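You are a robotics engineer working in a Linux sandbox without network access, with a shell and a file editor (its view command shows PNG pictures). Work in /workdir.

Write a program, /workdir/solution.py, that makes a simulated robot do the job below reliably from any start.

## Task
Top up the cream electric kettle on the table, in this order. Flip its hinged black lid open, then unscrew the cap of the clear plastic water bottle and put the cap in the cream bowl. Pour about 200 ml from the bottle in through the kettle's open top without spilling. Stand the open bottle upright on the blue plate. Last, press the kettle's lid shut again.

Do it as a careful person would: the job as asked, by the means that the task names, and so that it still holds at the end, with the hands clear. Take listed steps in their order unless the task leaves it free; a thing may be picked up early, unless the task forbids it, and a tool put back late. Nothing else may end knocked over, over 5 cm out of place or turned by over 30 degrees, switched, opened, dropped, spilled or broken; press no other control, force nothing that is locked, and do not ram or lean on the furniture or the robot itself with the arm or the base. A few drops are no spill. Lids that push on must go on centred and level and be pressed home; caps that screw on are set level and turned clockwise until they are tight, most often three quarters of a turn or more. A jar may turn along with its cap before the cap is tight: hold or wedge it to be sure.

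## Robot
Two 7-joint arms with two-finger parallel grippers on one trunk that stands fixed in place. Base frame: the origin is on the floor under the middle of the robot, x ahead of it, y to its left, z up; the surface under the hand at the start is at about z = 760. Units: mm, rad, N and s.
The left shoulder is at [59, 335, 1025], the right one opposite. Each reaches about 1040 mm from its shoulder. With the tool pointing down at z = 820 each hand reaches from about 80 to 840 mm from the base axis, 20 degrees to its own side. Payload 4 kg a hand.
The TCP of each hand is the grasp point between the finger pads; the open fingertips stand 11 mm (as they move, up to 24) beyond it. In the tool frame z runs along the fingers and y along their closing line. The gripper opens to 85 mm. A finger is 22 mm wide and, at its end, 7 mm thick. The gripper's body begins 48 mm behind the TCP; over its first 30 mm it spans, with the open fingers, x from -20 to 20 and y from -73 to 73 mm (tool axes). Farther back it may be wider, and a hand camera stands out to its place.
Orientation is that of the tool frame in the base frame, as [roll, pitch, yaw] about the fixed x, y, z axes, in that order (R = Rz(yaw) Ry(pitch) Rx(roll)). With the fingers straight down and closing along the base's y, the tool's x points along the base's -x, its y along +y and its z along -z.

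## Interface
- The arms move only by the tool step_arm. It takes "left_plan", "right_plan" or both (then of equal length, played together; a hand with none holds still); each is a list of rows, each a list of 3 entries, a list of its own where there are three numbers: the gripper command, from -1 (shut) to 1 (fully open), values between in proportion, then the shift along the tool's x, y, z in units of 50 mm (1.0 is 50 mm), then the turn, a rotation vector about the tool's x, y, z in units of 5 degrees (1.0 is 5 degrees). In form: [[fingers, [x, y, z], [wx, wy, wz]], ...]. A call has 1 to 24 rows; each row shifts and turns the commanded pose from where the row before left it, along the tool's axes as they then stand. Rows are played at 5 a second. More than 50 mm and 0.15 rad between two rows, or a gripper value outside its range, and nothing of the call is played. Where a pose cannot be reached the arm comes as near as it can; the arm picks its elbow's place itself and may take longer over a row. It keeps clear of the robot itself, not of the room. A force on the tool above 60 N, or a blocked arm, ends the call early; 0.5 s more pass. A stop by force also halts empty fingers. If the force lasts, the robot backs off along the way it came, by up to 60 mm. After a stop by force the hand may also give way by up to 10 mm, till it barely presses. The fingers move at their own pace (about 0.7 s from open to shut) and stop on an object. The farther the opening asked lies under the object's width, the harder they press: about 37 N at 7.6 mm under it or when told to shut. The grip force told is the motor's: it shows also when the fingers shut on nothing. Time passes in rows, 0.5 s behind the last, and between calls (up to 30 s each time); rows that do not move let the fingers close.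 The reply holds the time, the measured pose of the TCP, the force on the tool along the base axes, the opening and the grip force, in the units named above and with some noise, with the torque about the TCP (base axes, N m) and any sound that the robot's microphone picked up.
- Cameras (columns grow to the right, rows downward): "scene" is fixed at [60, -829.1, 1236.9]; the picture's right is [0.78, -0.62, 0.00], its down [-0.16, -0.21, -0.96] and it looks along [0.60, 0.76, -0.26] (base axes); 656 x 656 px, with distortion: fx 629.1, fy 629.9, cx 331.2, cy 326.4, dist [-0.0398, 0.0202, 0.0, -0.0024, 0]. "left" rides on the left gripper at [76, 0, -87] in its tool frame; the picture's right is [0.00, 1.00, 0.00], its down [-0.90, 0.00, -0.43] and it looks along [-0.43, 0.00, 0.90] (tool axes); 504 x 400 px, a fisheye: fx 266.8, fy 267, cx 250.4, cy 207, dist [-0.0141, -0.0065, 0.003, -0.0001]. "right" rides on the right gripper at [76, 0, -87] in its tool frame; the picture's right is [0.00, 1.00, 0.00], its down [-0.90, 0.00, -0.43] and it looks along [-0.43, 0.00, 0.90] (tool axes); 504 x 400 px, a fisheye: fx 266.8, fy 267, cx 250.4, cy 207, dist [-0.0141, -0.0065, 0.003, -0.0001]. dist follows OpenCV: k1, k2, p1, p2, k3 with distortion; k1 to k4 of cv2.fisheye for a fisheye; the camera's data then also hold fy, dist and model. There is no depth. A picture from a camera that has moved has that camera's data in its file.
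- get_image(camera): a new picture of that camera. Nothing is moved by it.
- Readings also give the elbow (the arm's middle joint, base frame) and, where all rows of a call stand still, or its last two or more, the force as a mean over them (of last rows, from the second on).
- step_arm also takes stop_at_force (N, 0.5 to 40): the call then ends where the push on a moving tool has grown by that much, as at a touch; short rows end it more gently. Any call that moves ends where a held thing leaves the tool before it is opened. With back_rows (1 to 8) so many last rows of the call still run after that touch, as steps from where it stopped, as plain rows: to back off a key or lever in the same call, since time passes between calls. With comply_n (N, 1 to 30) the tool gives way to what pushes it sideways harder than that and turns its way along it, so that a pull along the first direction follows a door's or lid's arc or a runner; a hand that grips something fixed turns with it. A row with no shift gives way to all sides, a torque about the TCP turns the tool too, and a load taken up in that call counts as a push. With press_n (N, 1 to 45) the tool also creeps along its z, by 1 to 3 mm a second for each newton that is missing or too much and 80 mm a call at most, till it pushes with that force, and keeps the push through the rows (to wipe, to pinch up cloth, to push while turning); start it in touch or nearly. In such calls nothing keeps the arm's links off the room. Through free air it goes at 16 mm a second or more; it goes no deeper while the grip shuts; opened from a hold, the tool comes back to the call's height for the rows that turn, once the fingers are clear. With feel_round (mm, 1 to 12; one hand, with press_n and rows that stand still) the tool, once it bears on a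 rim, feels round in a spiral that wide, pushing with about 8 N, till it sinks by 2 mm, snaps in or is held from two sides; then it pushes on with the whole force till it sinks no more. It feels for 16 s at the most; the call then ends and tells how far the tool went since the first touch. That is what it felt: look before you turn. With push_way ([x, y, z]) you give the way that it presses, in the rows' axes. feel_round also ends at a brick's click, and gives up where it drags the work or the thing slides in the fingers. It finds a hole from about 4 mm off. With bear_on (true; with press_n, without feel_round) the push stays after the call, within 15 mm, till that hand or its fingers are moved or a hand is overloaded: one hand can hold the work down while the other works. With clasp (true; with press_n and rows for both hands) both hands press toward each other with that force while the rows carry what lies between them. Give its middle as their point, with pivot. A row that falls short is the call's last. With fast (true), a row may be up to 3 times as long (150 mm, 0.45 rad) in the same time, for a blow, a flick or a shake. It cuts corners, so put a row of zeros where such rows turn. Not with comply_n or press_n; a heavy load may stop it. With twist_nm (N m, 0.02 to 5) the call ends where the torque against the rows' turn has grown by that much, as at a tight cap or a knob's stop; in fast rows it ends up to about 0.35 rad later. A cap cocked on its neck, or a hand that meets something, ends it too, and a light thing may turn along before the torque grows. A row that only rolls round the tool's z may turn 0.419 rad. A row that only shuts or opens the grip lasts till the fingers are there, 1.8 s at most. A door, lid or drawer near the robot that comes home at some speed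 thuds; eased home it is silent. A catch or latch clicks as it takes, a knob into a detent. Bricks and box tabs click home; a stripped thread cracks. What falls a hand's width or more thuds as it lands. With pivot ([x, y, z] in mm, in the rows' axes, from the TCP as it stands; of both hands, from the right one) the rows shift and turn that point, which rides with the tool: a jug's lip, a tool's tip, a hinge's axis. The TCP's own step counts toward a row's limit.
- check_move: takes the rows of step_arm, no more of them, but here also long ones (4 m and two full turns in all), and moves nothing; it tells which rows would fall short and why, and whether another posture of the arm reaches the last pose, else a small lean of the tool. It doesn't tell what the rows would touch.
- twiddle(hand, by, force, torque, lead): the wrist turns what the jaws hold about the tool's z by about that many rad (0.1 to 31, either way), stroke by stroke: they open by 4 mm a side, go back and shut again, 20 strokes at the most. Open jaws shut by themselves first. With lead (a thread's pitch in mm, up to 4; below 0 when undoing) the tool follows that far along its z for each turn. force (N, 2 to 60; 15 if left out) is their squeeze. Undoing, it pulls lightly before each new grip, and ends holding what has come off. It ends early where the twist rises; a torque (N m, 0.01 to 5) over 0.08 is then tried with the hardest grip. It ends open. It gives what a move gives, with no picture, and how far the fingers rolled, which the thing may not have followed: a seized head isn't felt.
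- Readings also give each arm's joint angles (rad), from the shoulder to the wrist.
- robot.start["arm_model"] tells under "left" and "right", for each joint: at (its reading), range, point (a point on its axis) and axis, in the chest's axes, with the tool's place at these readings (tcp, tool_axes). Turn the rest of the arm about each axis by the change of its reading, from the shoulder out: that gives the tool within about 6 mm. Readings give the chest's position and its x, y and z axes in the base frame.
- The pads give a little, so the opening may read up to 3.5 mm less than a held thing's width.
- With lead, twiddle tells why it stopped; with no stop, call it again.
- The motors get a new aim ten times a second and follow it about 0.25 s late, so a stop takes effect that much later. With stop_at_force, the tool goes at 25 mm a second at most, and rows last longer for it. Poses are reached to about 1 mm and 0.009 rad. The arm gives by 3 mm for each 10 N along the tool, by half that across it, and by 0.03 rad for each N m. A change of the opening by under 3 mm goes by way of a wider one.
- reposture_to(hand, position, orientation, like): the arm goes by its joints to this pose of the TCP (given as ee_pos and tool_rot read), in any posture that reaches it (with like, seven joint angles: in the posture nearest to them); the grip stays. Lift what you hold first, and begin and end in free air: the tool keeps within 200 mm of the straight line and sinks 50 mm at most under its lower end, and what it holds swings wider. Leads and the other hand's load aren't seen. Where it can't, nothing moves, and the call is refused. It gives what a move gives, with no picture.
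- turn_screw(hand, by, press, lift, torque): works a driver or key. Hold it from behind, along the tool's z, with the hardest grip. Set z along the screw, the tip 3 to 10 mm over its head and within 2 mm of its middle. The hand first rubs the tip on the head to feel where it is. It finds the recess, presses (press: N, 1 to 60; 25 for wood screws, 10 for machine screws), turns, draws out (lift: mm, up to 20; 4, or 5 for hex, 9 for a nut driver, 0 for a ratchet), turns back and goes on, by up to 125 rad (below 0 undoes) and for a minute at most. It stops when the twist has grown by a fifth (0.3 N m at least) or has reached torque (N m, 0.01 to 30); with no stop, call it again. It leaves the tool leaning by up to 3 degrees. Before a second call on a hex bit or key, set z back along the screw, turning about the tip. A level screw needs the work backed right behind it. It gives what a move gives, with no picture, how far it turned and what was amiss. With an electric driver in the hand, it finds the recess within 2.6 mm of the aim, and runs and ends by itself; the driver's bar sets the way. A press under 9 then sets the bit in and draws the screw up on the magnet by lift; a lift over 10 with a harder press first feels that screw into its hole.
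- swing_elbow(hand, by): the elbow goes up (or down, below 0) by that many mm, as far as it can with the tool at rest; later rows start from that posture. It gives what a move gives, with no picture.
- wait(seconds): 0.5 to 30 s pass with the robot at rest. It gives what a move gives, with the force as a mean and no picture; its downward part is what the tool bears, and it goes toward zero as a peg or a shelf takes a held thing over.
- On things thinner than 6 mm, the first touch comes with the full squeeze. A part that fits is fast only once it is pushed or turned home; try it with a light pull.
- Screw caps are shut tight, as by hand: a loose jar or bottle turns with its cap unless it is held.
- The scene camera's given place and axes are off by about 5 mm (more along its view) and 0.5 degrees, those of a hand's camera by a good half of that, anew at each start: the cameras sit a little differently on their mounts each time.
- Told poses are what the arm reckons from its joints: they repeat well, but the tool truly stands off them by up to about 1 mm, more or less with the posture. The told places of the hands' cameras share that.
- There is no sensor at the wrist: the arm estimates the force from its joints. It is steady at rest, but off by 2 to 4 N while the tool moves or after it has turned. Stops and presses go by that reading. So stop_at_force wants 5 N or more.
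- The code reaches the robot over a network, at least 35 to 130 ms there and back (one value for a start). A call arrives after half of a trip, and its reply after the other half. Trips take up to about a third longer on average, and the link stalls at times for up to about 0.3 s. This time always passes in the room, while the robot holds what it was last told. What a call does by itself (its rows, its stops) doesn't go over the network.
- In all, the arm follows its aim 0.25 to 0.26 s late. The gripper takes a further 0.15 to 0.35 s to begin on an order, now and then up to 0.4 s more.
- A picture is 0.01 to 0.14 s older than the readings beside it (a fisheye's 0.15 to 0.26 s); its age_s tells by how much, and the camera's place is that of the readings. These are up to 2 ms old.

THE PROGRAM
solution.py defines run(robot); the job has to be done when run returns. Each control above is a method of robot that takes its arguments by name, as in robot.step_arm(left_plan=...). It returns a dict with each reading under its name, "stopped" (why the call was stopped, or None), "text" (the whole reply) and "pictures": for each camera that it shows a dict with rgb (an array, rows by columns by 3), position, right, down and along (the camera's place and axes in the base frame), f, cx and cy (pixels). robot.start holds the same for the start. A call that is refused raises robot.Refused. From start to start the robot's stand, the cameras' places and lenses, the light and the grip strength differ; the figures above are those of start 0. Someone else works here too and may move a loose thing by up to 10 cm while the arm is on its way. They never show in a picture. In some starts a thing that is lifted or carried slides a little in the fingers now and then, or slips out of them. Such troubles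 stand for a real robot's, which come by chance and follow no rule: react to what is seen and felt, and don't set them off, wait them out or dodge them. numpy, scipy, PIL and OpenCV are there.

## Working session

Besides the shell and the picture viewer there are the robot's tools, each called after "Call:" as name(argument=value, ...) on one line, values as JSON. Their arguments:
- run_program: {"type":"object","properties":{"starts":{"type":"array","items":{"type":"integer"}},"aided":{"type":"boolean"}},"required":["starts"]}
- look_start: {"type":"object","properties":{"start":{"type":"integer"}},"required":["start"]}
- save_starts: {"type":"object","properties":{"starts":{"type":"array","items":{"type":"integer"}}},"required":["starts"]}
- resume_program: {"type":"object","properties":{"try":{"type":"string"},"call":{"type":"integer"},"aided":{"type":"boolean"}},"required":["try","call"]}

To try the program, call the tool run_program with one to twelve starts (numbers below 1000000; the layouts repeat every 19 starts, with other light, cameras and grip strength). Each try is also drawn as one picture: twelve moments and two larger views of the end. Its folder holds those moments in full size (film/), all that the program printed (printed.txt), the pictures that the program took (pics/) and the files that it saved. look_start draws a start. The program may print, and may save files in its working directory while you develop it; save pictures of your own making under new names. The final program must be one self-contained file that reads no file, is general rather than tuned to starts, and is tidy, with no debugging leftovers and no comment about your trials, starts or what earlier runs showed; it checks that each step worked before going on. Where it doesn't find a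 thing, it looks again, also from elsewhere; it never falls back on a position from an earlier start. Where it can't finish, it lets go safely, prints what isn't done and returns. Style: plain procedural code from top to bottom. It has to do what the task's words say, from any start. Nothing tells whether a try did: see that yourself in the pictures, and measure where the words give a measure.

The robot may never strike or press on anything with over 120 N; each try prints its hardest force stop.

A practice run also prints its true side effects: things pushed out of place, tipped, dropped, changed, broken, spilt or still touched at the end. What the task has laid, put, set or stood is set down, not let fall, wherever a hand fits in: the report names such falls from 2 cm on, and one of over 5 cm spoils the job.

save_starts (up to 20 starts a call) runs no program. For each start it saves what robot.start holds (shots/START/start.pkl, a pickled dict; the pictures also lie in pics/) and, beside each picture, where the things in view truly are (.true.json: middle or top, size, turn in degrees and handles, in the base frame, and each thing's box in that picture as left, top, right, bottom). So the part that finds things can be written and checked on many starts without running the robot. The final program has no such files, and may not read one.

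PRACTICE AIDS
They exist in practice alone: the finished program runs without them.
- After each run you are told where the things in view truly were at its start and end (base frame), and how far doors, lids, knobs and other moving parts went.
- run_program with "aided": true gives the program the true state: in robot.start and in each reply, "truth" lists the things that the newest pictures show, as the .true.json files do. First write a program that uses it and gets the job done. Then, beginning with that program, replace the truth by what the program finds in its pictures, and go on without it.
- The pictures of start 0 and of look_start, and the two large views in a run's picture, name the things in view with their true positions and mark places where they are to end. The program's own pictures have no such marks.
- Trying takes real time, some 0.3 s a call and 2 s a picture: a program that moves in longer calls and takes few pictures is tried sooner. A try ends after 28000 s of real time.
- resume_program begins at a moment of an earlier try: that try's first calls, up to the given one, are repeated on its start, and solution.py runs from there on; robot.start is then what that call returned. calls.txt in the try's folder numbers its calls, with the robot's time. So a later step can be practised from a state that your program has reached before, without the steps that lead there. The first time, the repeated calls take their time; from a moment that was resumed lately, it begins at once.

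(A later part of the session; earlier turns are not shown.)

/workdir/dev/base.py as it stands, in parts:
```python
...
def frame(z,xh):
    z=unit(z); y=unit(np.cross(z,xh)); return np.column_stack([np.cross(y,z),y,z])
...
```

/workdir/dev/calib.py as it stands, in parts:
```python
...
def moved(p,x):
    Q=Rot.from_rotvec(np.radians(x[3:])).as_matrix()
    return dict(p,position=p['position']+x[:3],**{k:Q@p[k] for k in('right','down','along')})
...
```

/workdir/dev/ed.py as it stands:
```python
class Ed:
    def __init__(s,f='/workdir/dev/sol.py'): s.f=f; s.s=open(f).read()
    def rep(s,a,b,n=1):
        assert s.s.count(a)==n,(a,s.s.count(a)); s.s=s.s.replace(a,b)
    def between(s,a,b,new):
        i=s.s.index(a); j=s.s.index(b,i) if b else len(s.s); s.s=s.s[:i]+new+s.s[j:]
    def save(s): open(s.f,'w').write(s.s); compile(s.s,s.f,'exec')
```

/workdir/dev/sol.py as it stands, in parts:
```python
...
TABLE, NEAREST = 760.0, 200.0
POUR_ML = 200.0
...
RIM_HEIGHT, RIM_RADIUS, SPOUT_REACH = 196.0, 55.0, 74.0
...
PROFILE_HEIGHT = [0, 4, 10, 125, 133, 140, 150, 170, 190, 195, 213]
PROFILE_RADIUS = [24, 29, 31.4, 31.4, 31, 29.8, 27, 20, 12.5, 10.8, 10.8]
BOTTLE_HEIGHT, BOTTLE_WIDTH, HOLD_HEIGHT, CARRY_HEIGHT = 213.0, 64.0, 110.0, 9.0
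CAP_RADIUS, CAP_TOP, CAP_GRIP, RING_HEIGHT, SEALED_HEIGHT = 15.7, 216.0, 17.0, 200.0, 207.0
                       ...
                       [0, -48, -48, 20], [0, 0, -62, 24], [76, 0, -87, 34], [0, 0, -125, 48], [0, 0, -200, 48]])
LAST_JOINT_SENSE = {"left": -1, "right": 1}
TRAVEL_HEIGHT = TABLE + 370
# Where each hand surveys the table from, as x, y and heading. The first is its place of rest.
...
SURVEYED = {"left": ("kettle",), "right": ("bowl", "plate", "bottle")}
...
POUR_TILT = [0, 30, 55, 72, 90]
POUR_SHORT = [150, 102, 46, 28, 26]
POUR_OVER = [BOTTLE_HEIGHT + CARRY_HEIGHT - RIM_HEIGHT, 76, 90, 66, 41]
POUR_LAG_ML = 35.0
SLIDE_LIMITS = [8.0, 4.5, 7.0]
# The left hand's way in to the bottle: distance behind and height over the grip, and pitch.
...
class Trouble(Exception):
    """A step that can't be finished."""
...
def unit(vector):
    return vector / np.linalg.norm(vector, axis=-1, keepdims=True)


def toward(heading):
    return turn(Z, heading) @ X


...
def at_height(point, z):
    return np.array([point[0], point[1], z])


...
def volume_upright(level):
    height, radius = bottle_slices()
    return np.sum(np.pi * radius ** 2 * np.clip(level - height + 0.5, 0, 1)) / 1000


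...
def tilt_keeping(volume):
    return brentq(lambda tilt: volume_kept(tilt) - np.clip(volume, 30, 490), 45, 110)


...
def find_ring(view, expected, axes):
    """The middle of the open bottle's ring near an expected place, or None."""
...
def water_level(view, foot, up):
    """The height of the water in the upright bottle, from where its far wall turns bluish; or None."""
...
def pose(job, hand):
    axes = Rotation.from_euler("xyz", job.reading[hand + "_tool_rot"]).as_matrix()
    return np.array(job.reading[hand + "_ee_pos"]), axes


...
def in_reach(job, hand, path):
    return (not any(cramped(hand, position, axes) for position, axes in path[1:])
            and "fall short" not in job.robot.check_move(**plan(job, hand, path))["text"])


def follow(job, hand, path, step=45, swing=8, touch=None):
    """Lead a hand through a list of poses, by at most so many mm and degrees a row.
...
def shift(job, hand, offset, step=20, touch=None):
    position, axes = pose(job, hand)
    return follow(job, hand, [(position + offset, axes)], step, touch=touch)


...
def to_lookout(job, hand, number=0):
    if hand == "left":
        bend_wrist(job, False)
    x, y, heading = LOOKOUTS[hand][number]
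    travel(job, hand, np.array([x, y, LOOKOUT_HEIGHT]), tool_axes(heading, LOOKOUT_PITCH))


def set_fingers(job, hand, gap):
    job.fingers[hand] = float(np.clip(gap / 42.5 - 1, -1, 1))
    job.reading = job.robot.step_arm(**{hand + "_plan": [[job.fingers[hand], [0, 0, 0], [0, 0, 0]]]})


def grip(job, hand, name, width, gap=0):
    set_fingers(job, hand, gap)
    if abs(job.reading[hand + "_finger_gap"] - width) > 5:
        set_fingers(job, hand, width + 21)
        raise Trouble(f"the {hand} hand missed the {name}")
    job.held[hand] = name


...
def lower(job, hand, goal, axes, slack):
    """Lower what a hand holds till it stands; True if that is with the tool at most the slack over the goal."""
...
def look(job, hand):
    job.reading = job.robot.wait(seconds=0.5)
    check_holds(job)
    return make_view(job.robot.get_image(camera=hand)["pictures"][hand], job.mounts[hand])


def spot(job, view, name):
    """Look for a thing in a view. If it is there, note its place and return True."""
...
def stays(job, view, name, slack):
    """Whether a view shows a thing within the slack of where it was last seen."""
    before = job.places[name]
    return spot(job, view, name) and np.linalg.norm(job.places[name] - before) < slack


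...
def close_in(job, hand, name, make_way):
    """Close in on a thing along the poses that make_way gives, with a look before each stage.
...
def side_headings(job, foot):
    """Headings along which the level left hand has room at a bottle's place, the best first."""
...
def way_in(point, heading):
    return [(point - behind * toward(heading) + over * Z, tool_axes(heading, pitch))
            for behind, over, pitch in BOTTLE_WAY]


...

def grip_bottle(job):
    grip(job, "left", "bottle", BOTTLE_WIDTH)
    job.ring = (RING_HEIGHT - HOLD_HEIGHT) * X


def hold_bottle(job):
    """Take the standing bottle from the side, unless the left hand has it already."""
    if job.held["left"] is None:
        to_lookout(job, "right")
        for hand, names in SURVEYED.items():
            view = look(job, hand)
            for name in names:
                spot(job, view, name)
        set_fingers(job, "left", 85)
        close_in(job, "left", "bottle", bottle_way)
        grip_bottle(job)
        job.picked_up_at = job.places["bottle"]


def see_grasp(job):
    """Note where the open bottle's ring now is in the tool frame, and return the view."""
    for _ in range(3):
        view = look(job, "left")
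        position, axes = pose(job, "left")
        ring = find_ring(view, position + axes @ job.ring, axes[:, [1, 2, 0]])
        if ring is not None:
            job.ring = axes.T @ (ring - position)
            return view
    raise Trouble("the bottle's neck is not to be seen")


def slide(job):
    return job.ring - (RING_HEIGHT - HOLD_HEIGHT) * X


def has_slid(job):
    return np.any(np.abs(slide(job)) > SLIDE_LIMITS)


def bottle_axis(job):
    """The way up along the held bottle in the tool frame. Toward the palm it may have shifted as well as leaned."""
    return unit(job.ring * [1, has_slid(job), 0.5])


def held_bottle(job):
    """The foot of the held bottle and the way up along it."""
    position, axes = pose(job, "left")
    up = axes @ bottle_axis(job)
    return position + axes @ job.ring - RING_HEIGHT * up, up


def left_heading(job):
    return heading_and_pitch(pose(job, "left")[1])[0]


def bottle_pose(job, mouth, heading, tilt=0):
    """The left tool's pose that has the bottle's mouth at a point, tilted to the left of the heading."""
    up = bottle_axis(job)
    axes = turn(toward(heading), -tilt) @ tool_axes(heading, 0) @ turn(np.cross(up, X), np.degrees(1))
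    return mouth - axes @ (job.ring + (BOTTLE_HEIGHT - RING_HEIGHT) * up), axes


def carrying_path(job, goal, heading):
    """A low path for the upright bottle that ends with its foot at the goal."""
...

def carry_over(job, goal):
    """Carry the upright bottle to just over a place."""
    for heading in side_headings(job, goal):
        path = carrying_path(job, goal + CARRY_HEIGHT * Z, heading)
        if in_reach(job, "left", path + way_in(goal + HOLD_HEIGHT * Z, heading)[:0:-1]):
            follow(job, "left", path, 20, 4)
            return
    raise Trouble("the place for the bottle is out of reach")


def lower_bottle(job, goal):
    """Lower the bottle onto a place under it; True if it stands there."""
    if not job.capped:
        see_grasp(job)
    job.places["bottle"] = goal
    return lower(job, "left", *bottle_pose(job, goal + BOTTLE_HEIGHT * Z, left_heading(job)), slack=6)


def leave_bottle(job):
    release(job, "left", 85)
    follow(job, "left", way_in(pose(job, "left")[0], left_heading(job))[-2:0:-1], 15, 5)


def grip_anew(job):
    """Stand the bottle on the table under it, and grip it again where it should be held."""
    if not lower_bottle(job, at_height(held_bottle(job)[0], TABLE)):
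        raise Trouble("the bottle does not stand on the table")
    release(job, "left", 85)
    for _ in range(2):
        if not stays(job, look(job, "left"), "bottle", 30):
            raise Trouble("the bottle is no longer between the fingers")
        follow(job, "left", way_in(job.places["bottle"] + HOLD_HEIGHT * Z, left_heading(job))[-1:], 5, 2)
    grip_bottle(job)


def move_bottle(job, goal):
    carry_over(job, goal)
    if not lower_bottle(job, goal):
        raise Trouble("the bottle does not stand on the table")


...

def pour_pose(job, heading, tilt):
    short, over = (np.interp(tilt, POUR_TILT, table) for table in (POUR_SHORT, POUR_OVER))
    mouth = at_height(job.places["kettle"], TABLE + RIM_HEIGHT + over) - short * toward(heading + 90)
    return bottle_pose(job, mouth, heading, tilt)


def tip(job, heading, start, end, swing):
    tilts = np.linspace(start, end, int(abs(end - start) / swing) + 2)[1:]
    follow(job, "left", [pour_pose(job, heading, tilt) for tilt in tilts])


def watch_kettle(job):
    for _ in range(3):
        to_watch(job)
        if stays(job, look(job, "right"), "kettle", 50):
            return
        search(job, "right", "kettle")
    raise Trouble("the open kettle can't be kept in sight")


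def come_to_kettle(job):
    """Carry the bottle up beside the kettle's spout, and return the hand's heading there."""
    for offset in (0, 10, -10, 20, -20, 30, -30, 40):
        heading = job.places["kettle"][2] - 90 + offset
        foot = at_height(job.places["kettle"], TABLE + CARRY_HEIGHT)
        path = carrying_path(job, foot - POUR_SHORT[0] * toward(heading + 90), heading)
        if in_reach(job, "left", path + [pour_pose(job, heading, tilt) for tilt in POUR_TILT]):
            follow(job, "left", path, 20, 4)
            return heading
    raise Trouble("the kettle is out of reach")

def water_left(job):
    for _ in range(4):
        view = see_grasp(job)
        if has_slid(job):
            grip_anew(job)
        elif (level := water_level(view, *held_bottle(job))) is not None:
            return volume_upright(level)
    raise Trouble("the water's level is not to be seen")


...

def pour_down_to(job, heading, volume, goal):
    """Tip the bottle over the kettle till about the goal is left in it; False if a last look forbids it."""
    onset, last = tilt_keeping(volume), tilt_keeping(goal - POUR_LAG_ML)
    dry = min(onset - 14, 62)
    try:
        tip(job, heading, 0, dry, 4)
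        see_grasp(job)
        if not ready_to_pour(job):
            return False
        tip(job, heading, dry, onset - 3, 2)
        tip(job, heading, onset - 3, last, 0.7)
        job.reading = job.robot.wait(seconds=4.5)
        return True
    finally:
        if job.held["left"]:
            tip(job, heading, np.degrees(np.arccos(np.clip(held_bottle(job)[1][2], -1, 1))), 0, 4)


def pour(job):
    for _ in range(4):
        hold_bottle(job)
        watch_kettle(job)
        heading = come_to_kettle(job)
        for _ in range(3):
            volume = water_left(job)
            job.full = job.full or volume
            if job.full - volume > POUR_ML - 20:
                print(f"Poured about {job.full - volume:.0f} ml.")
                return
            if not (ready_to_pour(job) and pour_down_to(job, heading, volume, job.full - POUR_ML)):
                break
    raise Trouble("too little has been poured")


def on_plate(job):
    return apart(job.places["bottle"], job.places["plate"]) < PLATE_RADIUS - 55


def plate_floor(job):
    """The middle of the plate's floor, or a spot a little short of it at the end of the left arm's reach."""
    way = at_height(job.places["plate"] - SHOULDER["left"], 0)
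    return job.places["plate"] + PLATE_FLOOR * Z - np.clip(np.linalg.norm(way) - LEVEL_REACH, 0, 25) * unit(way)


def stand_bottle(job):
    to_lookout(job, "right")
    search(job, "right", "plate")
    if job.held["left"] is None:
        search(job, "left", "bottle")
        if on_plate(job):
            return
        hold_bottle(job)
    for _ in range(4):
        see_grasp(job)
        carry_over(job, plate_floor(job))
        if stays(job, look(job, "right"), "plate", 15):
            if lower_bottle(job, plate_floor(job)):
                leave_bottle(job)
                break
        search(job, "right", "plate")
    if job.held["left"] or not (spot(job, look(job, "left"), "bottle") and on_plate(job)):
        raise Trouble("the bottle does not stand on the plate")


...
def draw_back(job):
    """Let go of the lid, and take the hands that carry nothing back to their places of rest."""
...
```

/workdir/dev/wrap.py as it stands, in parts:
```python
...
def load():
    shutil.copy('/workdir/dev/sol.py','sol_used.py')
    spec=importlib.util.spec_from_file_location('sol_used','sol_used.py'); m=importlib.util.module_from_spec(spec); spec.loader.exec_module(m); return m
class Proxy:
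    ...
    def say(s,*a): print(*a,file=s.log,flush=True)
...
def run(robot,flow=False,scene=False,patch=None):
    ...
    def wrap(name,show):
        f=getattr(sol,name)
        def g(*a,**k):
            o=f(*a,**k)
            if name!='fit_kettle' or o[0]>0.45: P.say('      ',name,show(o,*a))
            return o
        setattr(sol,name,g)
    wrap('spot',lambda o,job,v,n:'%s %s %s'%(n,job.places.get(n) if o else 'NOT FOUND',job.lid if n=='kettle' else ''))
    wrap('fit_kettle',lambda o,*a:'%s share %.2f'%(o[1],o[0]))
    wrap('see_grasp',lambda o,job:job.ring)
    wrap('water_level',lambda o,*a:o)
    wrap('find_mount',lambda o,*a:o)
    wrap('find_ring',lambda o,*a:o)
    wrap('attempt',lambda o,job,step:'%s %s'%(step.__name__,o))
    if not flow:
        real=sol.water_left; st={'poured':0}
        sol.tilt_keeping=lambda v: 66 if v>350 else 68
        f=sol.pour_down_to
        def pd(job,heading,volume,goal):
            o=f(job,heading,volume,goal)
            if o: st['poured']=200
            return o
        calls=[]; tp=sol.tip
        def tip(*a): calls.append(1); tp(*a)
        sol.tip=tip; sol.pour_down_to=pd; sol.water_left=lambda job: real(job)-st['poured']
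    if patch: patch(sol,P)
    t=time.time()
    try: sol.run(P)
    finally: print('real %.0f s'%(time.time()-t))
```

View /tmp/m.png

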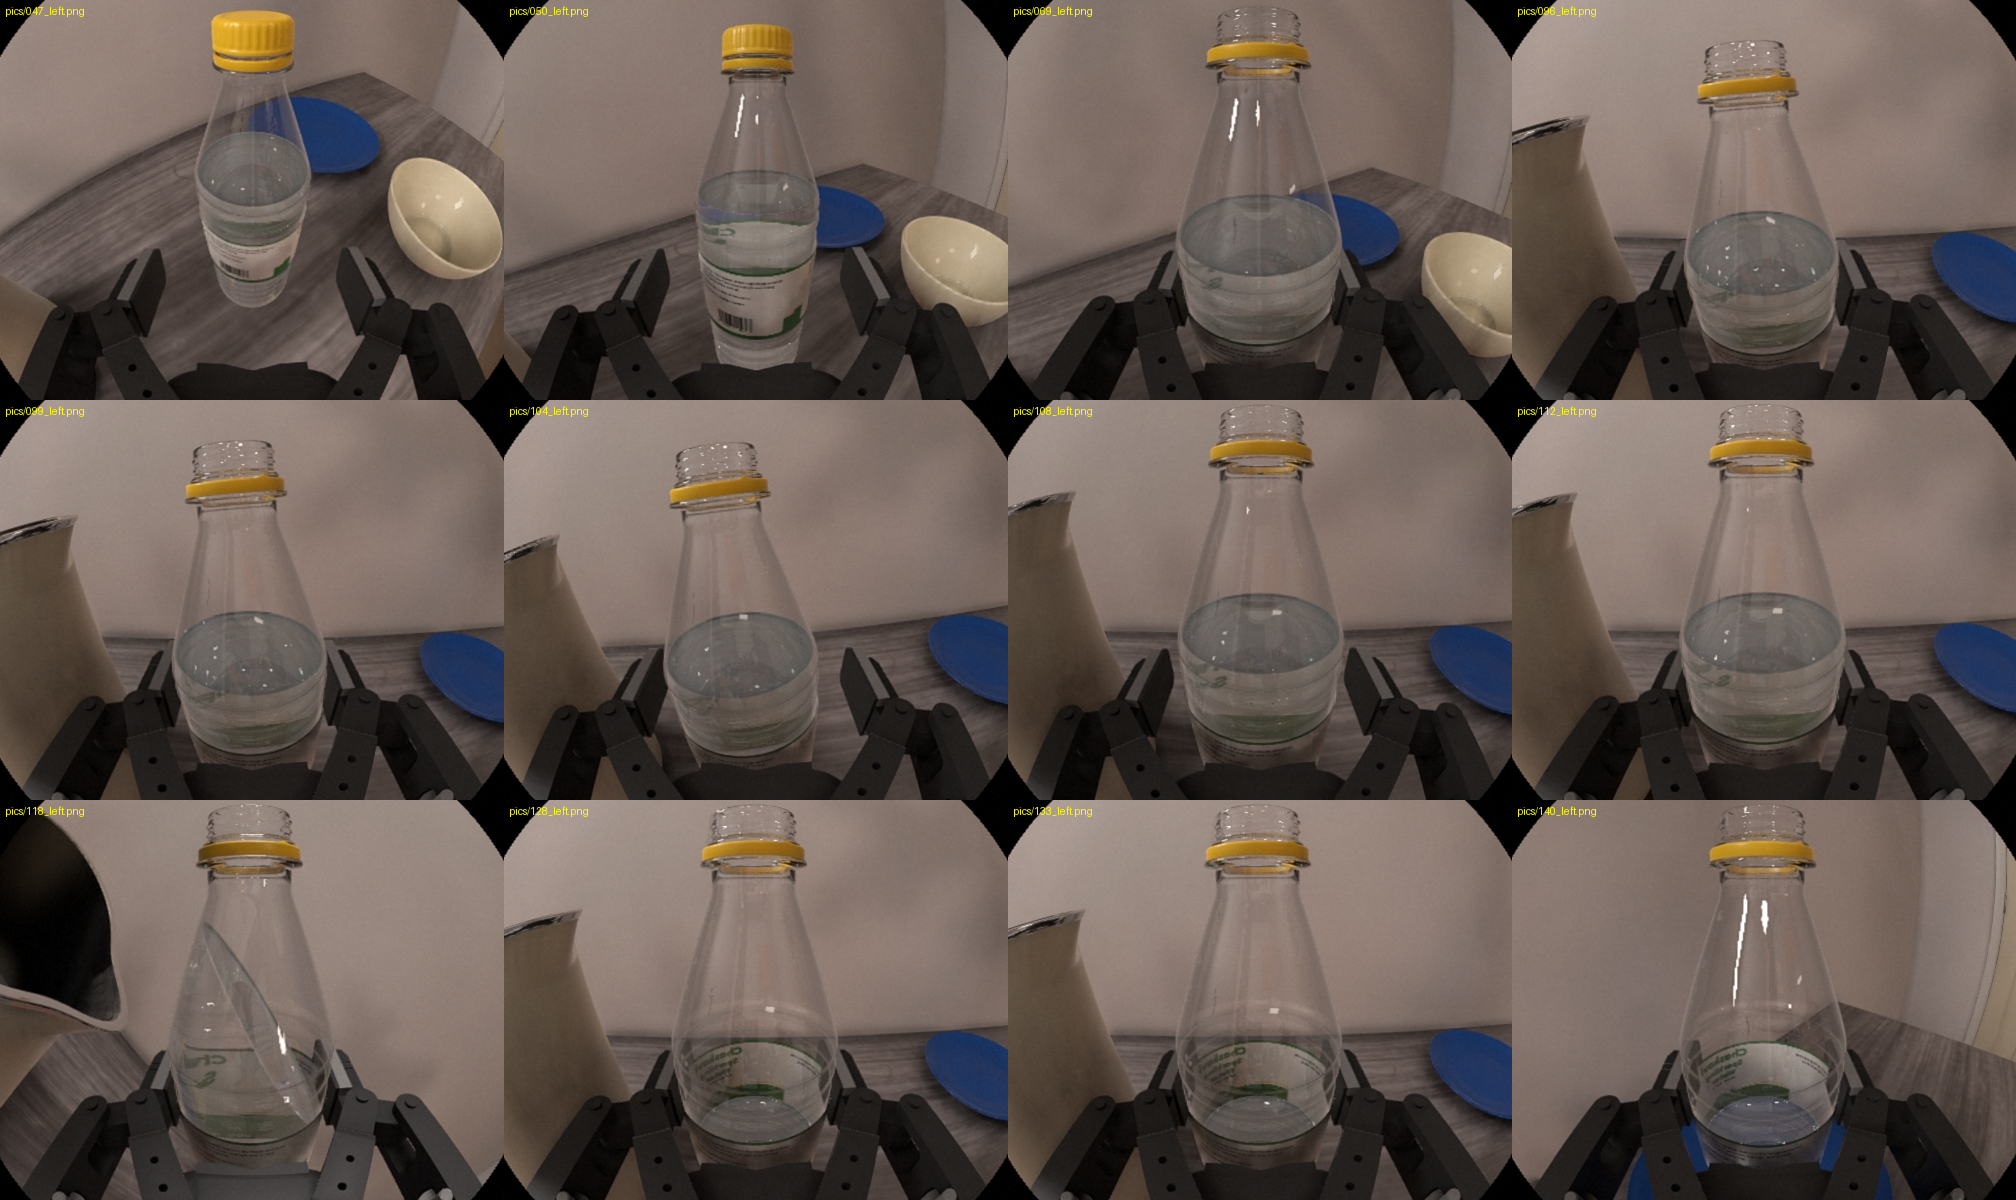

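View /workdir/runs/023_start108/pics/121_right.png

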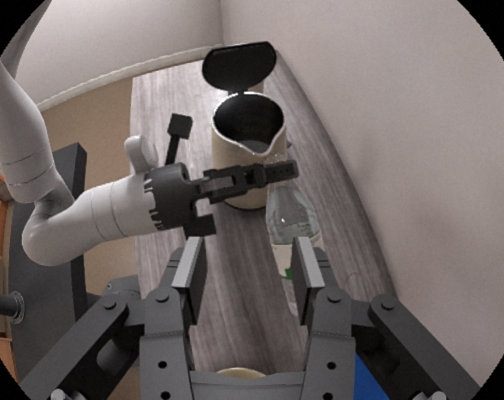

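```bash
cd /workdir/dev; grep -h "find_ring None" ../runs/0{16,2}*/log.txt | wc -l; cp sol.py sol_v1.py; cat > /tmp/e.py <<'E'
import sys; sys.path.insert(0,'/workdir/dev')
from ed import Ed
e=Ed()
e.rep('''POUR_LAG_ML = 35.0
''','''POUR_LAG_ML = 35.0
''')
e.rep('''LAST_JOINT_SENSE = {"left": -1, "right": 1}
''','''FINGER_WIDTH, LAST_JOINT_SENSE = 22.0, {"left": -1, "right": 1}
''')
e.between('def grip_bottle(job):','def slide(job):','''def hold_bottle(job):
    """Have the bottle well in the left hand. If it has slid in the fingers, stand it down and take it anew."""
    if job.held["left"] and has_slid(job):
        print(f"The bottle has slid by {np.linalg.norm(slide(job)):.0f} mm and is taken anew.")
        if not lower_bottle(job, at_height(held_bottle(job)[0], TABLE)):
            raise Trouble("the bottle does not stand on the table")
        leave_bottle(job)
        draw_back(job)
    if job.held["left"] is None:
        to_lookout(job, "right")
        for hand, names in SURVEYED.items():
            view = look(job, hand)
            for name in names:
                spot(job, view, name)
        set_fingers(job, "left", 85)
        close_in(job, "left", "bottle", bottle_way)
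        grip(job, "left", "bottle", BOTTLE_WIDTH)
        job.ring, job.picked_up_at = (RING_HEIGHT - HOLD_HEIGHT) * X, job.places["bottle"]


def see_grasp(job):
    """Note where the bottle's ring now is in the tool frame. Returns the view if it shows a sound grasp, else None.

    If the bottle has slid down to its shoulder the fingers may hide the ring, but their gap tells where it is.
    """
    view = look(job, "left")
    (position, axes), gap = pose(job, "left"), job.reading["left_finger_gap"]
    if gap < BOTTLE_WIDTH - 6:
        height = np.interp(gap / 2, PROFILE_RADIUS[:3:-1], PROFILE_HEIGHT[:3:-1]) + FINGER_WIDTH / 2
        job.ring = (RING_HEIGHT - height) * X
    ring = None if job.capped else find_ring(view, position + axes @ job.ring, axes[:, [1, 2, 0]])
    if ring is not None:
        job.ring = axes.T @ (ring - position)
    return None if ring is None or has_slid(job) else view


''')
e.rep('''    return unit(job.ring * [1, has_slid(job), 0.5])
''','''    return unit(np.array([max(job.ring[0], 60), has_slid(job) * job.ring[1], 0.5 * job.ring[2]]))
''')
e.between('def carry_over(job, goal):','def leave_bottle(job):','''def carry_over(job, goal):
    """Carry the upright bottle to just over a place, with a look at the grasp before each half of the way."""
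    over = goal + CARRY_HEIGHT * Z
    for heading in side_headings(job, goal):
        if in_reach(job, "left", carrying_path(job, over, heading) + way_in(goal + HOLD_HEIGHT * Z, heading)[:0:-1]):
            for count in (4, None):
                see_grasp(job)
                follow(job, "left", carrying_path(job, over, heading)[:count], 20, 4)
            return
    raise Trouble("the place for the bottle is out of reach")


def lower_bottle(job, goal):
    """Lower the bottle onto a place under it; True if it stands there."""
    see_grasp(job)
    job.places["bottle"] = goal
    position, axes = bottle_pose(job, goal + BOTTLE_HEIGHT * Z, left_heading(job))
    return lower(job, "left", position, axes, slack=6 + 0.1 * np.linalg.norm(slide(job)))


''')
e.between('def grip_anew(job):','def move_bottle(job, goal):','')
e.between('def pour_pose(job, heading, tilt):','def watch_kettle(job):','''def pour_pose(job, heading, tilt):
    """The left tool's pose at a tilt. With a bottle that has slid, the hand still keeps its distance."""
    short, over = (np.interp(tilt, POUR_TILT, table) for table in (POUR_SHORT, POUR_OVER))
    short -= has_slid(job) * slide(job)[0] * np.sin(np.radians(tilt))
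    mouth = at_height(job.places["kettle"], TABLE + RIM_HEIGHT + over) - short * toward(heading + 90)
    return bottle_pose(job, mouth, heading, tilt)


def bottle_tilt(job):
    return np.degrees(np.arccos(np.clip(held_bottle(job)[1][2], -1, 1)))


def tip(job, heading, end, swing, touch=None):
    """Tip the bottle to a tilt by so many degrees a row; True if it is stopped by a touch."""
    tilts = np.linspace(bottle_tilt(job), end, int(abs(end - bottle_tilt(job)) / swing) + 2)[1:]
    return follow(job, "left", [pour_pose(job, heading, tilt) for tilt in tilts], touch=touch)


def tip_back(job, heading):
    """End the flow, then bring the bottle upright, feeling for the table in case it slides on the way."""
    tip(job, heading, min(bottle_tilt(job), 55), 4)
    for _ in range(4):
        see_grasp(job)
        if not tip(job, heading, 0, 4, touch=12):
            return
    raise Trouble("the bottle can't be brought upright")


''')
e.between('def water_left(job):','def on_plate(job):','''def pour_down_to(job, heading, volume, goal):
    """Tip the bottle over the kettle till about the goal is left in it, unless it slides or the kettle is moved."""
    onset, last = tilt_keeping(volume), tilt_keeping(goal - POUR_LAG_ML)
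    try:
        tip(job, heading, min(onset - 14, 62), 4)
        if see_grasp(job) and stays(job, look(job, "right"), "kettle", 15):
            tip(job, heading, onset - 3, 2)
            tip(job, heading, last, 0.7)
            see_grasp(job)
            if not has_slid(job):
                job.reading = job.robot.wait(seconds=3.3)
    finally:
        if job.held["left"]:
            tip_back(job, heading)


def pour(job):
    for _ in range(8):
        hold_bottle(job)
        watch_kettle(job)
        heading = come_to_kettle(job)
        view = see_grasp(job)
        level = view and water_level(view, *held_bottle(job))
        if level:
            volume = volume_upright(level)
            job.full = job.full or volume
            if job.full - volume > POUR_ML - 20:
                print(f"Poured about {job.full - volume:.0f} ml.")
                return
            if stays(job, look(job, "right"), "kettle", 15):
                pour_down_to(job, heading, volume, job.full - POUR_ML)
    raise Trouble("too little has been poured")


''')
e.rep('''        see_grasp(job)
        carry_over(job, plate_floor(job))
''','''        carry_over(job, plate_floor(job))
''')
e.save()
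w=Ed('/workdir/dev/wrap.py')
w.between('    if not flow:','    if patch:','''    if not flow:
        real=sol.volume_upright; st={'poured':0}
        sol.tilt_keeping=lambda v: 66 if v>350 else 68
        tp=sol.tip
        def tip(job,heading,end,swing,touch=None):
            if swing==0.7: st['poured']=200
            return tp(job,heading,end,swing,touch)
        sol.tip=tip; sol.volume_upright=lambda l: real(l)-st['poured']
''')
w.save()
E
python3 /tmp/e.py; awk 'length>120' sol.py; grep -n "grip_bottle\|grip_anew\|water_left\|ready_to_pour" sol.py
cat >> scen.py <<'E'
def high_grip(sol,P,d,tilt,nth=1):
    """the bottle is held d mm higher than the program thinks, from the given tilt on"""
    tp=sol.tip; c=[0]
    def tip(job,heading,end,swing,touch=None):
        if end>30 and sol.bottle_tilt(job)<10:
            c[0]+=1
            if c[0]==nth:
                ring=job.ring.copy(); sol.lower_bottle(job,sol.at_height(sol.held_bottle(job)[0],760)); job.held['left']=None
                sol.set_fingers(job,'left',85); sol.shift(job,'left',d*sol.Z); sol.set_fingers(job,'left',0); job.held['left']='bottle'
                job.ring=ring-d*sol.X; tp(job,heading,tilt,4); job.ring=ring; P.say('STAGED')
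        return tp(job,heading,end,swing,touch)
    sol.tip=tip
def loosen(sol,P,when,nth,row,rows,gap):
    """the fingers ease to that gap for some rows in the nth left move made within a function"""
    import inspect
    pl=sol.plan; c=[0]
    def plan(job,hand,path):
        k=pl(job,hand,path); st=[x.function for x in inspect.stack(0)]
        if hand=='left' and when in st and 'in_reach' not in st:
            c[0]+=1
            if c[0]==nth:
                for r in k['left_plan'][row:row+rows]: r[0]=gap/42.5-1
                P.say('STAGED',len(k['left_plan']))
        return k
    sol.plan=plan
E
cat > ../solution.py <<'E'
import sys; sys.path.insert(0,'/workdir/dev')
import scen
S={1:('high_grip',82,55),2:('high_grip',60,55),3:('high_grip',40,55),4:('high_grip',90,55),
   5:('loosen','pour_down_to',1,8,2,67),6:('loosen','pour_down_to',1,11,3,67),7:('loosen','pour_down_to',1,4,2,67),
   8:('loosen','tip_back',2,2,2,67),9:('loosen','tip_back',2,6,1,67),10:('loosen','carry_over',1,2,2,67),11:('loosen','carry_over',2,3,2,67),108:[]}
def run(robot): scen.run(robot,S)
E
```

```text
0
```

Call:
run_program(starts=[1,2,3,4,5,6,7,8,9,10,11,108], aided=true)

```text
start 1: the program ran to its end; ended at 341 s after 206 calls; force stops 0; side effects: none; picture: runs/024_start1/film.png
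truly, at the start (base frame, mm): electric kettle lid middle [569.0, 183.0, 959.0], turned to -0.0 degrees (shut 0.0, open 82.0); water bottle middle [540.0, -70.0, 866.0], turned 90.0 degrees; electric kettle middle [570.0, 211.0, 858.0], turned 90.0 degrees; side plate middle [660.0, -280.0, 770.0], turned 90.0 degrees; lid middle [540.0, -70.0, 970.0], turned 90.0 degrees; cereal bowl middle [440.0, -250.0, 794.0], turned 90.0 degrees
truly, at the end (base frame, mm): electric kettle lid middle [569.0, 184.0, 959.0], turned to -0.0 degrees (shut 0.0, open 82.0); water bottle middle [652.0, -280.0, 873.0], turned 64.0 degrees; electric kettle middle [570.0, 212.0, 858.0], turned 89.0 degrees; side plate middle [660.0, -280.0, 770.0], turned 90.0 degrees; cereal bowl middle [440.0, -250.0, 794.0], turned 90.0 degrees; lid middle [438.0, -250.0, 774.0], turned -17.0 degrees; electric kettle switch middle [666.0, 235.0, 782.0], turned to 0.0 degrees (shut 0.0, open 14.0)
truly, parts that move: electric kettle lid turns from 0 (shut) to 82 (open) degrees: -0 at the start, -0 to 82 on the way, -0 at the end; electric kettle switch turns from 0 (shut) to 14 (open) degrees: -0 at the start, -0 to -0 on the way, 0 at the end
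SCENARIO ('high_grip', 82, 55)
The bottle has slid by 89 mm and is taken anew.
Poured about 204 ml.
The kettle is topped up.
real 388 s

start 2: the program ran to its end; ended at 370 s after 199 calls; force stops 0; side effects: none; picture: runs/024_start2/film.png
truly, at the start (base frame, mm): electric kettle lid middle [619.0, 183.0, 959.0], turned to -0.0 degrees (shut 0.0, open 82.0); water bottle middle [590.0, -70.0, 866.0], turned 90.0 degrees; electric kettle middle [620.0, 211.0, 858.0], turned 90.0 degrees; side plate middle [710.0, -280.0, 770.0], turned 90.0 degrees; lid middle [590.0, -70.0, 970.0], turned 90.0 degrees; cereal bowl middle [490.0, -250.0, 794.0], turned 90.0 degrees
truly, at the end (base frame, mm): electric kettle lid middle [619.0, 233.0, 1016.0], turned to 82.0 degrees (shut 0.0, open 82.0); water bottle middle [662.0, -35.0, 866.0], turned 105.0 degrees; electric kettle middle [620.0, 212.0, 858.0], turned 90.0 degrees; side plate middle [710.0, -280.0, 770.0], turned 90.0 degrees; cereal bowl middle [490.0, -250.0, 794.0], turned 90.0 degrees; lid middle [488.0, -249.0, 774.0], turned -19.0 degrees
truly, parts that move: electric kettle lid turns from 0 (shut) to 82 (open) degrees: -0 at the start, -0 to 82 on the way, 82 at the end; electric kettle switch turns from 0 (shut) to 14 (open) degrees: -0 at the start, -0 to -0 on the way, 0 at the end
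SCENARIO ('high_grip', 60, 55)
The bottle has slid by 13 mm and is taken anew.
Trouble: the bottle has left the left hand
Trouble: the kettle is out of reach
Trouble: the kettle is out of reach
Not done: pour the water; stand the bottle on the plate; press the lid shut; clear the hands
real 368 s

start 3: the program ran to its end; ended at 367 s after 203 calls; force stops 0; side effects: none; picture: runs/024_start3/film.png
truly, at the start (base frame, mm): electric kettle lid middle [619.0, 134.0, 959.0], turned to -0.0 degrees (shut 0.0, open 82.0); water bottle middle [590.0, -120.0, 866.0], turned 90.0 degrees; electric kettle middle [620.0, 162.0, 858.0], turned 90.0 degrees; side plate middle [710.0, -330.0, 770.0], turned 90.0 degrees; lid middle [590.0, -120.0, 970.0], turned 90.0 degrees; cereal bowl middle [490.0, -300.0, 794.0], turned 90.0 degrees
truly, at the end (base frame, mm): electric kettle lid middle [620.0, 134.0, 959.0], turned to -0.0 degrees (shut 0.0, open 82.0); water bottle middle [707.0, -329.0, 873.0], turned 66.0 degrees; electric kettle middle [621.0, 162.0, 858.0], turned 89.0 degrees; side plate middle [710.0, -330.0, 770.0], turned 90.0 degrees; cereal bowl middle [490.0, -300.0, 794.0], turned 90.0 degrees; lid middle [488.0, -300.0, 774.0], turned -25.0 degrees
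truly, parts that move: electric kettle lid turns from 0 (shut) to 82 (open) degrees: -0 at the start, -0 to 82 on the way, -0 at the end; electric kettle switch turns from 0 (shut) to 14 (open) degrees: -0 at the start, -0 to -0 on the way, 0 at the end
SCENARIO ('high_grip', 40, 55)
The bottle has slid by 47 mm and is taken anew.
Poured about 201 ml.
The kettle is topped up.
real 436 s

start 4: the program ran to its end; ended at 350 s after 208 calls; force stops 0; side effects: none; picture: runs/024_start4/film.png
truly, at the start (base frame, mm): electric kettle lid middle [569.0, 183.0, 959.0], turned to -0.0 degrees (shut 0.0, open 82.0); water bottle middle [540.0, -70.0, 866.0], turned 90.0 degrees; electric kettle middle [570.0, 211.0, 858.0], turned 90.0 degrees; side plate middle [660.0, -280.0, 770.0], turned 90.0 degrees; lid middle [540.0, -70.0, 970.0], turned 90.0 degrees; cereal bowl middle [440.0, -250.0, 794.0], turned 90.0 degrees
truly, at the end (base frame, mm): electric kettle lid middle [569.0, 184.0, 959.0], turned to -0.0 degrees (shut 0.0, open 82.0); water bottle middle [655.0, -280.0, 873.0], turned 60.0 degrees; electric kettle middle [570.0, 212.0, 858.0], turned 89.0 degrees; side plate middle [660.0, -280.0, 770.0], turned 90.0 degrees; cereal bowl middle [440.0, -250.0, 794.0], turned 90.0 degrees; lid middle [438.0, -250.0, 774.0], turned -17.0 degrees; electric kettle switch middle [666.0, 234.0, 782.0], turned to 0.0 degrees (shut 0.0, open 14.0)
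truly, parts that move: electric kettle lid turns from 0 (shut) to 82 (open) degrees: -0 at the start, -0 to 82 on the way, -0 at the end; electric kettle switch turns from 0 (shut) to 14 (open) degrees: -0 at the start, -0 to -0 on the way, 0 at the end
SCENARIO ('high_grip', 90, 55)
The bottle has slid by 90 mm and is taken anew.
Poured about 201 ml.
The kettle is topped up.
real 406 s

start 5: the program ran to its end; ended at 325 s after 187 calls; force stops 0; side effects: spilled 21 ml or g; something was spilt; picture: runs/024_start5/film.png
truly, at the start (base frame, mm): electric kettle lid middle [619.0, 183.0, 959.0], turned to -0.0 degrees (shut 0.0, open 82.0); water bottle middle [590.0, -70.0, 866.0], turned 90.0 degrees; electric kettle middle [620.0, 211.0, 858.0], turned 90.0 degrees; side plate middle [710.0, -280.0, 770.0], turned 90.0 degrees; lid middle [590.0, -70.0, 970.0], turned 90.0 degrees; cereal bowl middle [490.0, -250.0, 794.0], turned 90.0 degrees
truly, at the end (base frame, mm): electric kettle lid middle [620.0, 184.0, 959.0], turned to -0.0 degrees (shut 0.0, open 82.0); water bottle middle [704.0, -281.0, 873.0], turned 177.0 degrees; electric kettle middle [621.0, 212.0, 858.0], turned 89.0 degrees; side plate middle [710.0, -280.0, 770.0], turned 90.0 degrees; cereal bowl middle [490.0, -250.0, 794.0], turned 90.0 degrees; lid middle [487.0, -251.0, 774.0], turned -19.0 degrees
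truly, parts that move: electric kettle lid turns from 0 (shut) to 82 (open) degrees: -0 at the start, -0 to 82 on the way, -0 at the end; electric kettle switch turns from 0 (shut) to 14 (open) degrees: -0 at the start, -0 to -0 on the way, 0 at the end
SCENARIO ('loosen', 'pour_down_to', 1, 8, 2, 67)
Trouble: the bottle has left the left hand
Poured about 227 ml.
The kettle is topped up.
real 1113 s

start 6: the program ran to its end; ended at 449 s after 238 calls; force stops 0; side effects: spare water tipped; spilled 251 ml or g; spare water was dropped, not set down; something was spilt; picture: runs/024_start6/film.png
truly, at the start (base frame, mm): electric kettle lid middle [619.0, 133.0, 959.0], turned to -0.0 degrees (shut 0.0, open 82.0); water bottle middle [590.0, -120.0, 866.0], turned 90.0 degrees; electric kettle middle [620.0, 161.0, 858.0], turned 90.0 degrees; side plate middle [710.0, -330.0, 770.0], turned 90.0 degrees; lid middle [590.0, -120.0, 970.0], turned 90.0 degrees
truly, at the end (base frame, mm): electric kettle lid middle [620.0, 184.0, 1016.0], turned to 81.9 degrees (shut 0.0, open 82.0); water bottle middle [498.0, -124.0, 792.0], turned -157.0 degrees; electric kettle middle [620.0, 162.0, 858.0], turned 90.0 degrees; side plate middle [710.0, -330.0, 770.0], turned 90.0 degrees; cereal bowl middle [490.0, -300.0, 794.0], turned 90.0 degrees; lid middle [490.0, -299.0, 774.0], turned -25.0 degrees
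truly, parts that move: electric kettle lid turns from 0 (shut) to 82 (open) degrees: -0 at the start, -0 to 82 on the way, 81.9 at the end; electric kettle switch turns from 0 (shut) to 14 (open) degrees: -0 at the start, -0 to -0 on the way, 0 at the end
SCENARIO ('loosen', 'pour_down_to', 1, 11, 3, 67)
Trouble: the bottle has left the left hand
Trouble: the bottle is nowhere to be seen
Trouble: the bottle is nowhere to be seen
Not done: pour the water; stand the bottle on the plate; press the lid shut; clear the hands
real 962 s

start 7: the program ran to its end; ended at 340 s after 199 calls; force stops 0; side effects: none; picture: runs/024_start7/film.png
truly, at the start (base frame, mm): electric kettle lid middle [569.0, 183.0, 959.0], turned to -0.0 degrees (shut 0.0, open 82.0); water bottle middle [540.0, -70.0, 866.0], turned 90.0 degrees; electric kettle middle [570.0, 211.0, 858.0], turned 90.0 degrees; side plate middle [660.0, -280.0, 770.0], turned 90.0 degrees; lid middle [540.0, -70.0, 970.0], turned 90.0 degrees; cereal bowl middle [440.0, -250.0, 794.0], turned 90.0 degrees
truly, at the end (base frame, mm): electric kettle lid middle [569.0, 184.0, 959.0], turned to -0.0 degrees (shut 0.0, open 82.0); water bottle middle [651.0, -280.0, 873.0], turned 64.0 degrees; electric kettle middle [570.0, 212.0, 858.0], turned 90.0 degrees; side plate middle [660.0, -280.0, 770.0], turned 90.0 degrees; cereal bowl middle [440.0, -250.0, 794.0], turned 90.0 degrees; lid middle [437.0, -250.0, 774.0], turned -17.0 degrees; electric kettle switch middle [666.0, 236.0, 782.0], turned to 0.0 degrees (shut 0.0, open 14.0)
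truly, parts that move: electric kettle lid turns from 0 (shut) to 82 (open) degrees: -0 at the start, -0 to 82 on the way, -0 at the end; electric kettle switch turns from 0 (shut) to 14 (open) degrees: -0 at the start, -0 to -0 on the way, 0 at the end
SCENARIO ('loosen', 'pour_down_to', 1, 4, 2, 67)
The bottle has slid by 77 mm and is taken anew.
Poured about 204 ml.
The kettle is topped up.
real 405 s

start 8: the program ran to its end; ended at 358 s after 194 calls; force stops 0; side effects: spare water tipped; spilled 252 ml or g; spare water was dropped, not set down; something was spilt; picture: runs/024_start8/film.png
truly, at the start (base frame, mm): electric kettle lid middle [619.0, 183.0, 959.0], turned to -0.0 degrees (shut 0.0, open 82.0); water bottle middle [590.0, -70.0, 866.0], turned 90.0 degrees; electric kettle middle [620.0, 211.0, 858.0], turned 90.0 degrees; side plate middle [710.0, -280.0, 770.0], turned 90.0 degrees; lid middle [590.0, -70.0, 970.0], turned 90.0 degrees; cereal bowl middle [490.0, -250.0, 794.0], turned 90.0 degrees
truly, at the end (base frame, mm): electric kettle lid middle [619.0, 233.0, 1016.0], turned to 82.0 degrees (shut 0.0, open 82.0); water bottle middle [583.0, -283.0, 792.0], turned 172.0 degrees; electric kettle middle [620.0, 212.0, 858.0], turned 90.0 degrees; side plate middle [714.0, -270.0, 770.0], turned 104.0 degrees; cereal bowl middle [483.0, -250.0, 794.0], turned 88.0 degrees; lid middle [482.0, -250.0, 774.0], turned -20.0 degrees
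truly, parts that move: electric kettle lid turns from 0 (shut) to 82 (open) degrees: -0 at the start, -0 to 82 on the way, 82 at the end; electric kettle switch turns from 0 (shut) to 14 (open) degrees: -0 at the start, -0 to -0 on the way, 0 at the end
SCENARIO ('loosen', 'tip_back', 2, 2, 2, 67)
Trouble: the bottle has left the left hand
Trouble: the bottle is nowhere to be seen
Trouble: the bottle is nowhere to be seen
Not done: pour the water; stand the bottle on the plate; press the lid shut; clear the hands
real 1319 s

start 9: the program ran to its end; ended at 320 s after 181 calls; force stops 0; side effects: spilled 6 ml or g; something was spilt; picture: runs/024_start9/film.png
truly, at the start (base frame, mm): electric kettle lid middle [619.0, 134.0, 959.0], turned to -0.0 degrees (shut 0.0, open 82.0); water bottle middle [590.0, -120.0, 866.0], turned 90.0 degrees; electric kettle middle [620.0, 162.0, 858.0], turned 90.0 degrees; side plate middle [710.0, -330.0, 770.0], turned 90.0 degrees; lid middle [590.0, -120.0, 970.0], turned 90.0 degrees; cereal bowl middle [490.0, -300.0, 794.0], turned 90.0 degrees
truly, at the end (base frame, mm): electric kettle lid middle [619.0, 134.0, 959.0], turned to -0.0 degrees (shut 0.0, open 82.0); water bottle middle [703.0, -328.0, 873.0], turned 69.0 degrees; electric kettle middle [620.0, 162.0, 858.0], turned 89.0 degrees; side plate middle [710.0, -330.0, 770.0], turned 90.0 degrees; cereal bowl middle [490.0, -300.0, 794.0], turned 90.0 degrees; lid middle [488.0, -301.0, 774.0], turned -25.0 degrees
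truly, parts that move: electric kettle lid turns from 0 (shut) to 82 (open) degrees: -0 at the start, -0 to 82 on the way, -0 at the end; electric kettle switch turns from 0 (shut) to 14 (open) degrees: -0 at the start, -0 to -0 on the way, 0 at the end
SCENARIO ('loosen', 'tip_back', 2, 6, 1, 67)
The bottle has slid by 70 mm and is taken anew.
Poured about 212 ml.
The kettle is topped up.
real 542 s

start 10: the program ran to its end; ended at 234 s after 141 calls; force stops 0; side effects: none; picture: runs/024_start10/film.png
truly, at the start (base frame, mm): electric kettle lid middle [569.0, 183.0, 959.0], turned to -0.0 degrees (shut 0.0, open 82.0); water bottle middle [540.0, -70.0, 866.0], turned 90.0 degrees; electric kettle middle [570.0, 211.0, 858.0], turned 90.0 degrees; side plate middle [660.0, -280.0, 770.0], turned 90.0 degrees; lid middle [540.0, -70.0, 970.0], turned 90.0 degrees; cereal bowl middle [440.0, -250.0, 794.0], turned 90.0 degrees
truly, at the end (base frame, mm): electric kettle lid middle [569.0, 184.0, 959.0], turned to -0.0 degrees (shut 0.0, open 82.0); water bottle middle [647.0, -279.0, 873.0], turned 89.0 degrees; electric kettle middle [569.0, 212.0, 858.0], turned 90.0 degrees; side plate middle [660.0, -280.0, 770.0], turned 90.0 degrees; cereal bowl middle [440.0, -250.0, 794.0], turned 90.0 degrees; lid middle [439.0, -250.0, 774.0], turned -17.0 degrees; electric kettle switch middle [666.0, 236.0, 782.0], turned to 0.0 degrees (shut 0.0, open 14.0)
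truly, parts that move: electric kettle lid turns from 0 (shut) to 82 (open) degrees: -0 at the start, -0 to 82 on the way, -0 at the end; electric kettle switch turns from 0 (shut) to 14 (open) degrees: -0 at the start, -0 to -0 on the way, 0 at the end
SCENARIO ('loosen', 'carry_over', 1, 2, 2, 67)
Poured about 199 ml.
The kettle is topped up.
real 281 s

start 11: the program ran to its end; ended at 230 s after 139 calls; force stops 0; side effects: side plate was pushed out of place; picture: runs/024_start11/film.png
truly, at the start (base frame, mm): electric kettle lid middle [619.0, 183.0, 959.0], turned to -0.0 degrees (shut 0.0, open 82.0); water bottle middle [590.0, -70.0, 866.0], turned 90.0 degrees; electric kettle middle [620.0, 211.0, 858.0], turned 90.0 degrees; side plate middle [710.0, -280.0, 770.0], turned 90.0 degrees; lid middle [590.0, -70.0, 970.0], turned 90.0 degrees; cereal bowl middle [490.0, -250.0, 794.0], turned 90.0 degrees
truly, at the end (base frame, mm): electric kettle lid middle [620.0, 233.0, 1016.0], turned to 82.0 degrees (shut 0.0, open 82.0); water bottle middle [695.0, -403.0, 874.0], turned 53.0 degrees; electric kettle middle [621.0, 211.0, 858.0], turned 90.0 degrees; side plate middle [721.0, -435.0, 770.0], turned 88.0 degrees; cereal bowl middle [490.0, -250.0, 794.0], turned 90.0 degrees; lid middle [488.0, -250.0, 774.0], turned -18.0 degrees
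truly, parts that move: electric kettle lid turns from 0 (shut) to 82 (open) degrees: -0 at the start, -0 to 82 on the way, 82 at the end; electric kettle switch turns from 0 (shut) to 14 (open) degrees: -0 at the start, -0 to -0 on the way, 0 at the end
SCENARIO ('loosen', 'carry_over', 2, 3, 2, 67)
Poured about 201 ml.
Trouble: the left hand did not get through: out of reach
Trouble: the left hand did not get through: out of reach
Trouble: the left hand did not get through: out of reach
Trouble: the left hand did not get through: out of reach
Not done: stand the bottle on the plate; press the lid shut; clear the hands
real 271 s

start 108: the program ran to its end; ended at 242 s after 142 calls; force stops 0; side effects: none; picture: runs/024_start108/film.png
truly, at the start (base frame, mm): electric kettle lid middle [619.0, 183.0, 959.0], turned to -0.0 degrees (shut 0.0, open 82.0); water bottle middle [590.0, -70.0, 866.0], turned 90.0 degrees; electric kettle middle [620.0, 211.0, 858.0], turned 90.0 degrees; side plate middle [710.0, -280.0, 770.0], turned 90.0 degrees; lid middle [590.0, -70.0, 970.0], turned 90.0 degrees; cereal bowl middle [490.0, -250.0, 794.0], turned 90.0 degrees
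truly, at the end (base frame, mm): electric kettle lid middle [620.0, 184.0, 959.0], turned to -0.0 degrees (shut 0.0, open 82.0); water bottle middle [705.0, -280.0, 873.0], turned 79.0 degrees; electric kettle middle [621.0, 212.0, 858.0], turned 89.0 degrees; side plate middle [710.0, -280.0, 770.0], turned 90.0 degrees; cereal bowl middle [490.0, -250.0, 794.0], turned 90.0 degrees; lid middle [488.0, -249.0, 774.0], turned -19.0 degrees
truly, parts that move: electric kettle lid turns from 0 (shut) to 82 (open) degrees: -0 at the start, -0 to 82 on the way, -0 at the end; electric kettle switch turns from 0 (shut) to 14 (open) degrees: -0 at the start, -0 to -0 on the way, 0 at the end
SCENARIO []
Poured about 201 ml.
The kettle is topped up.
real 253 s
```

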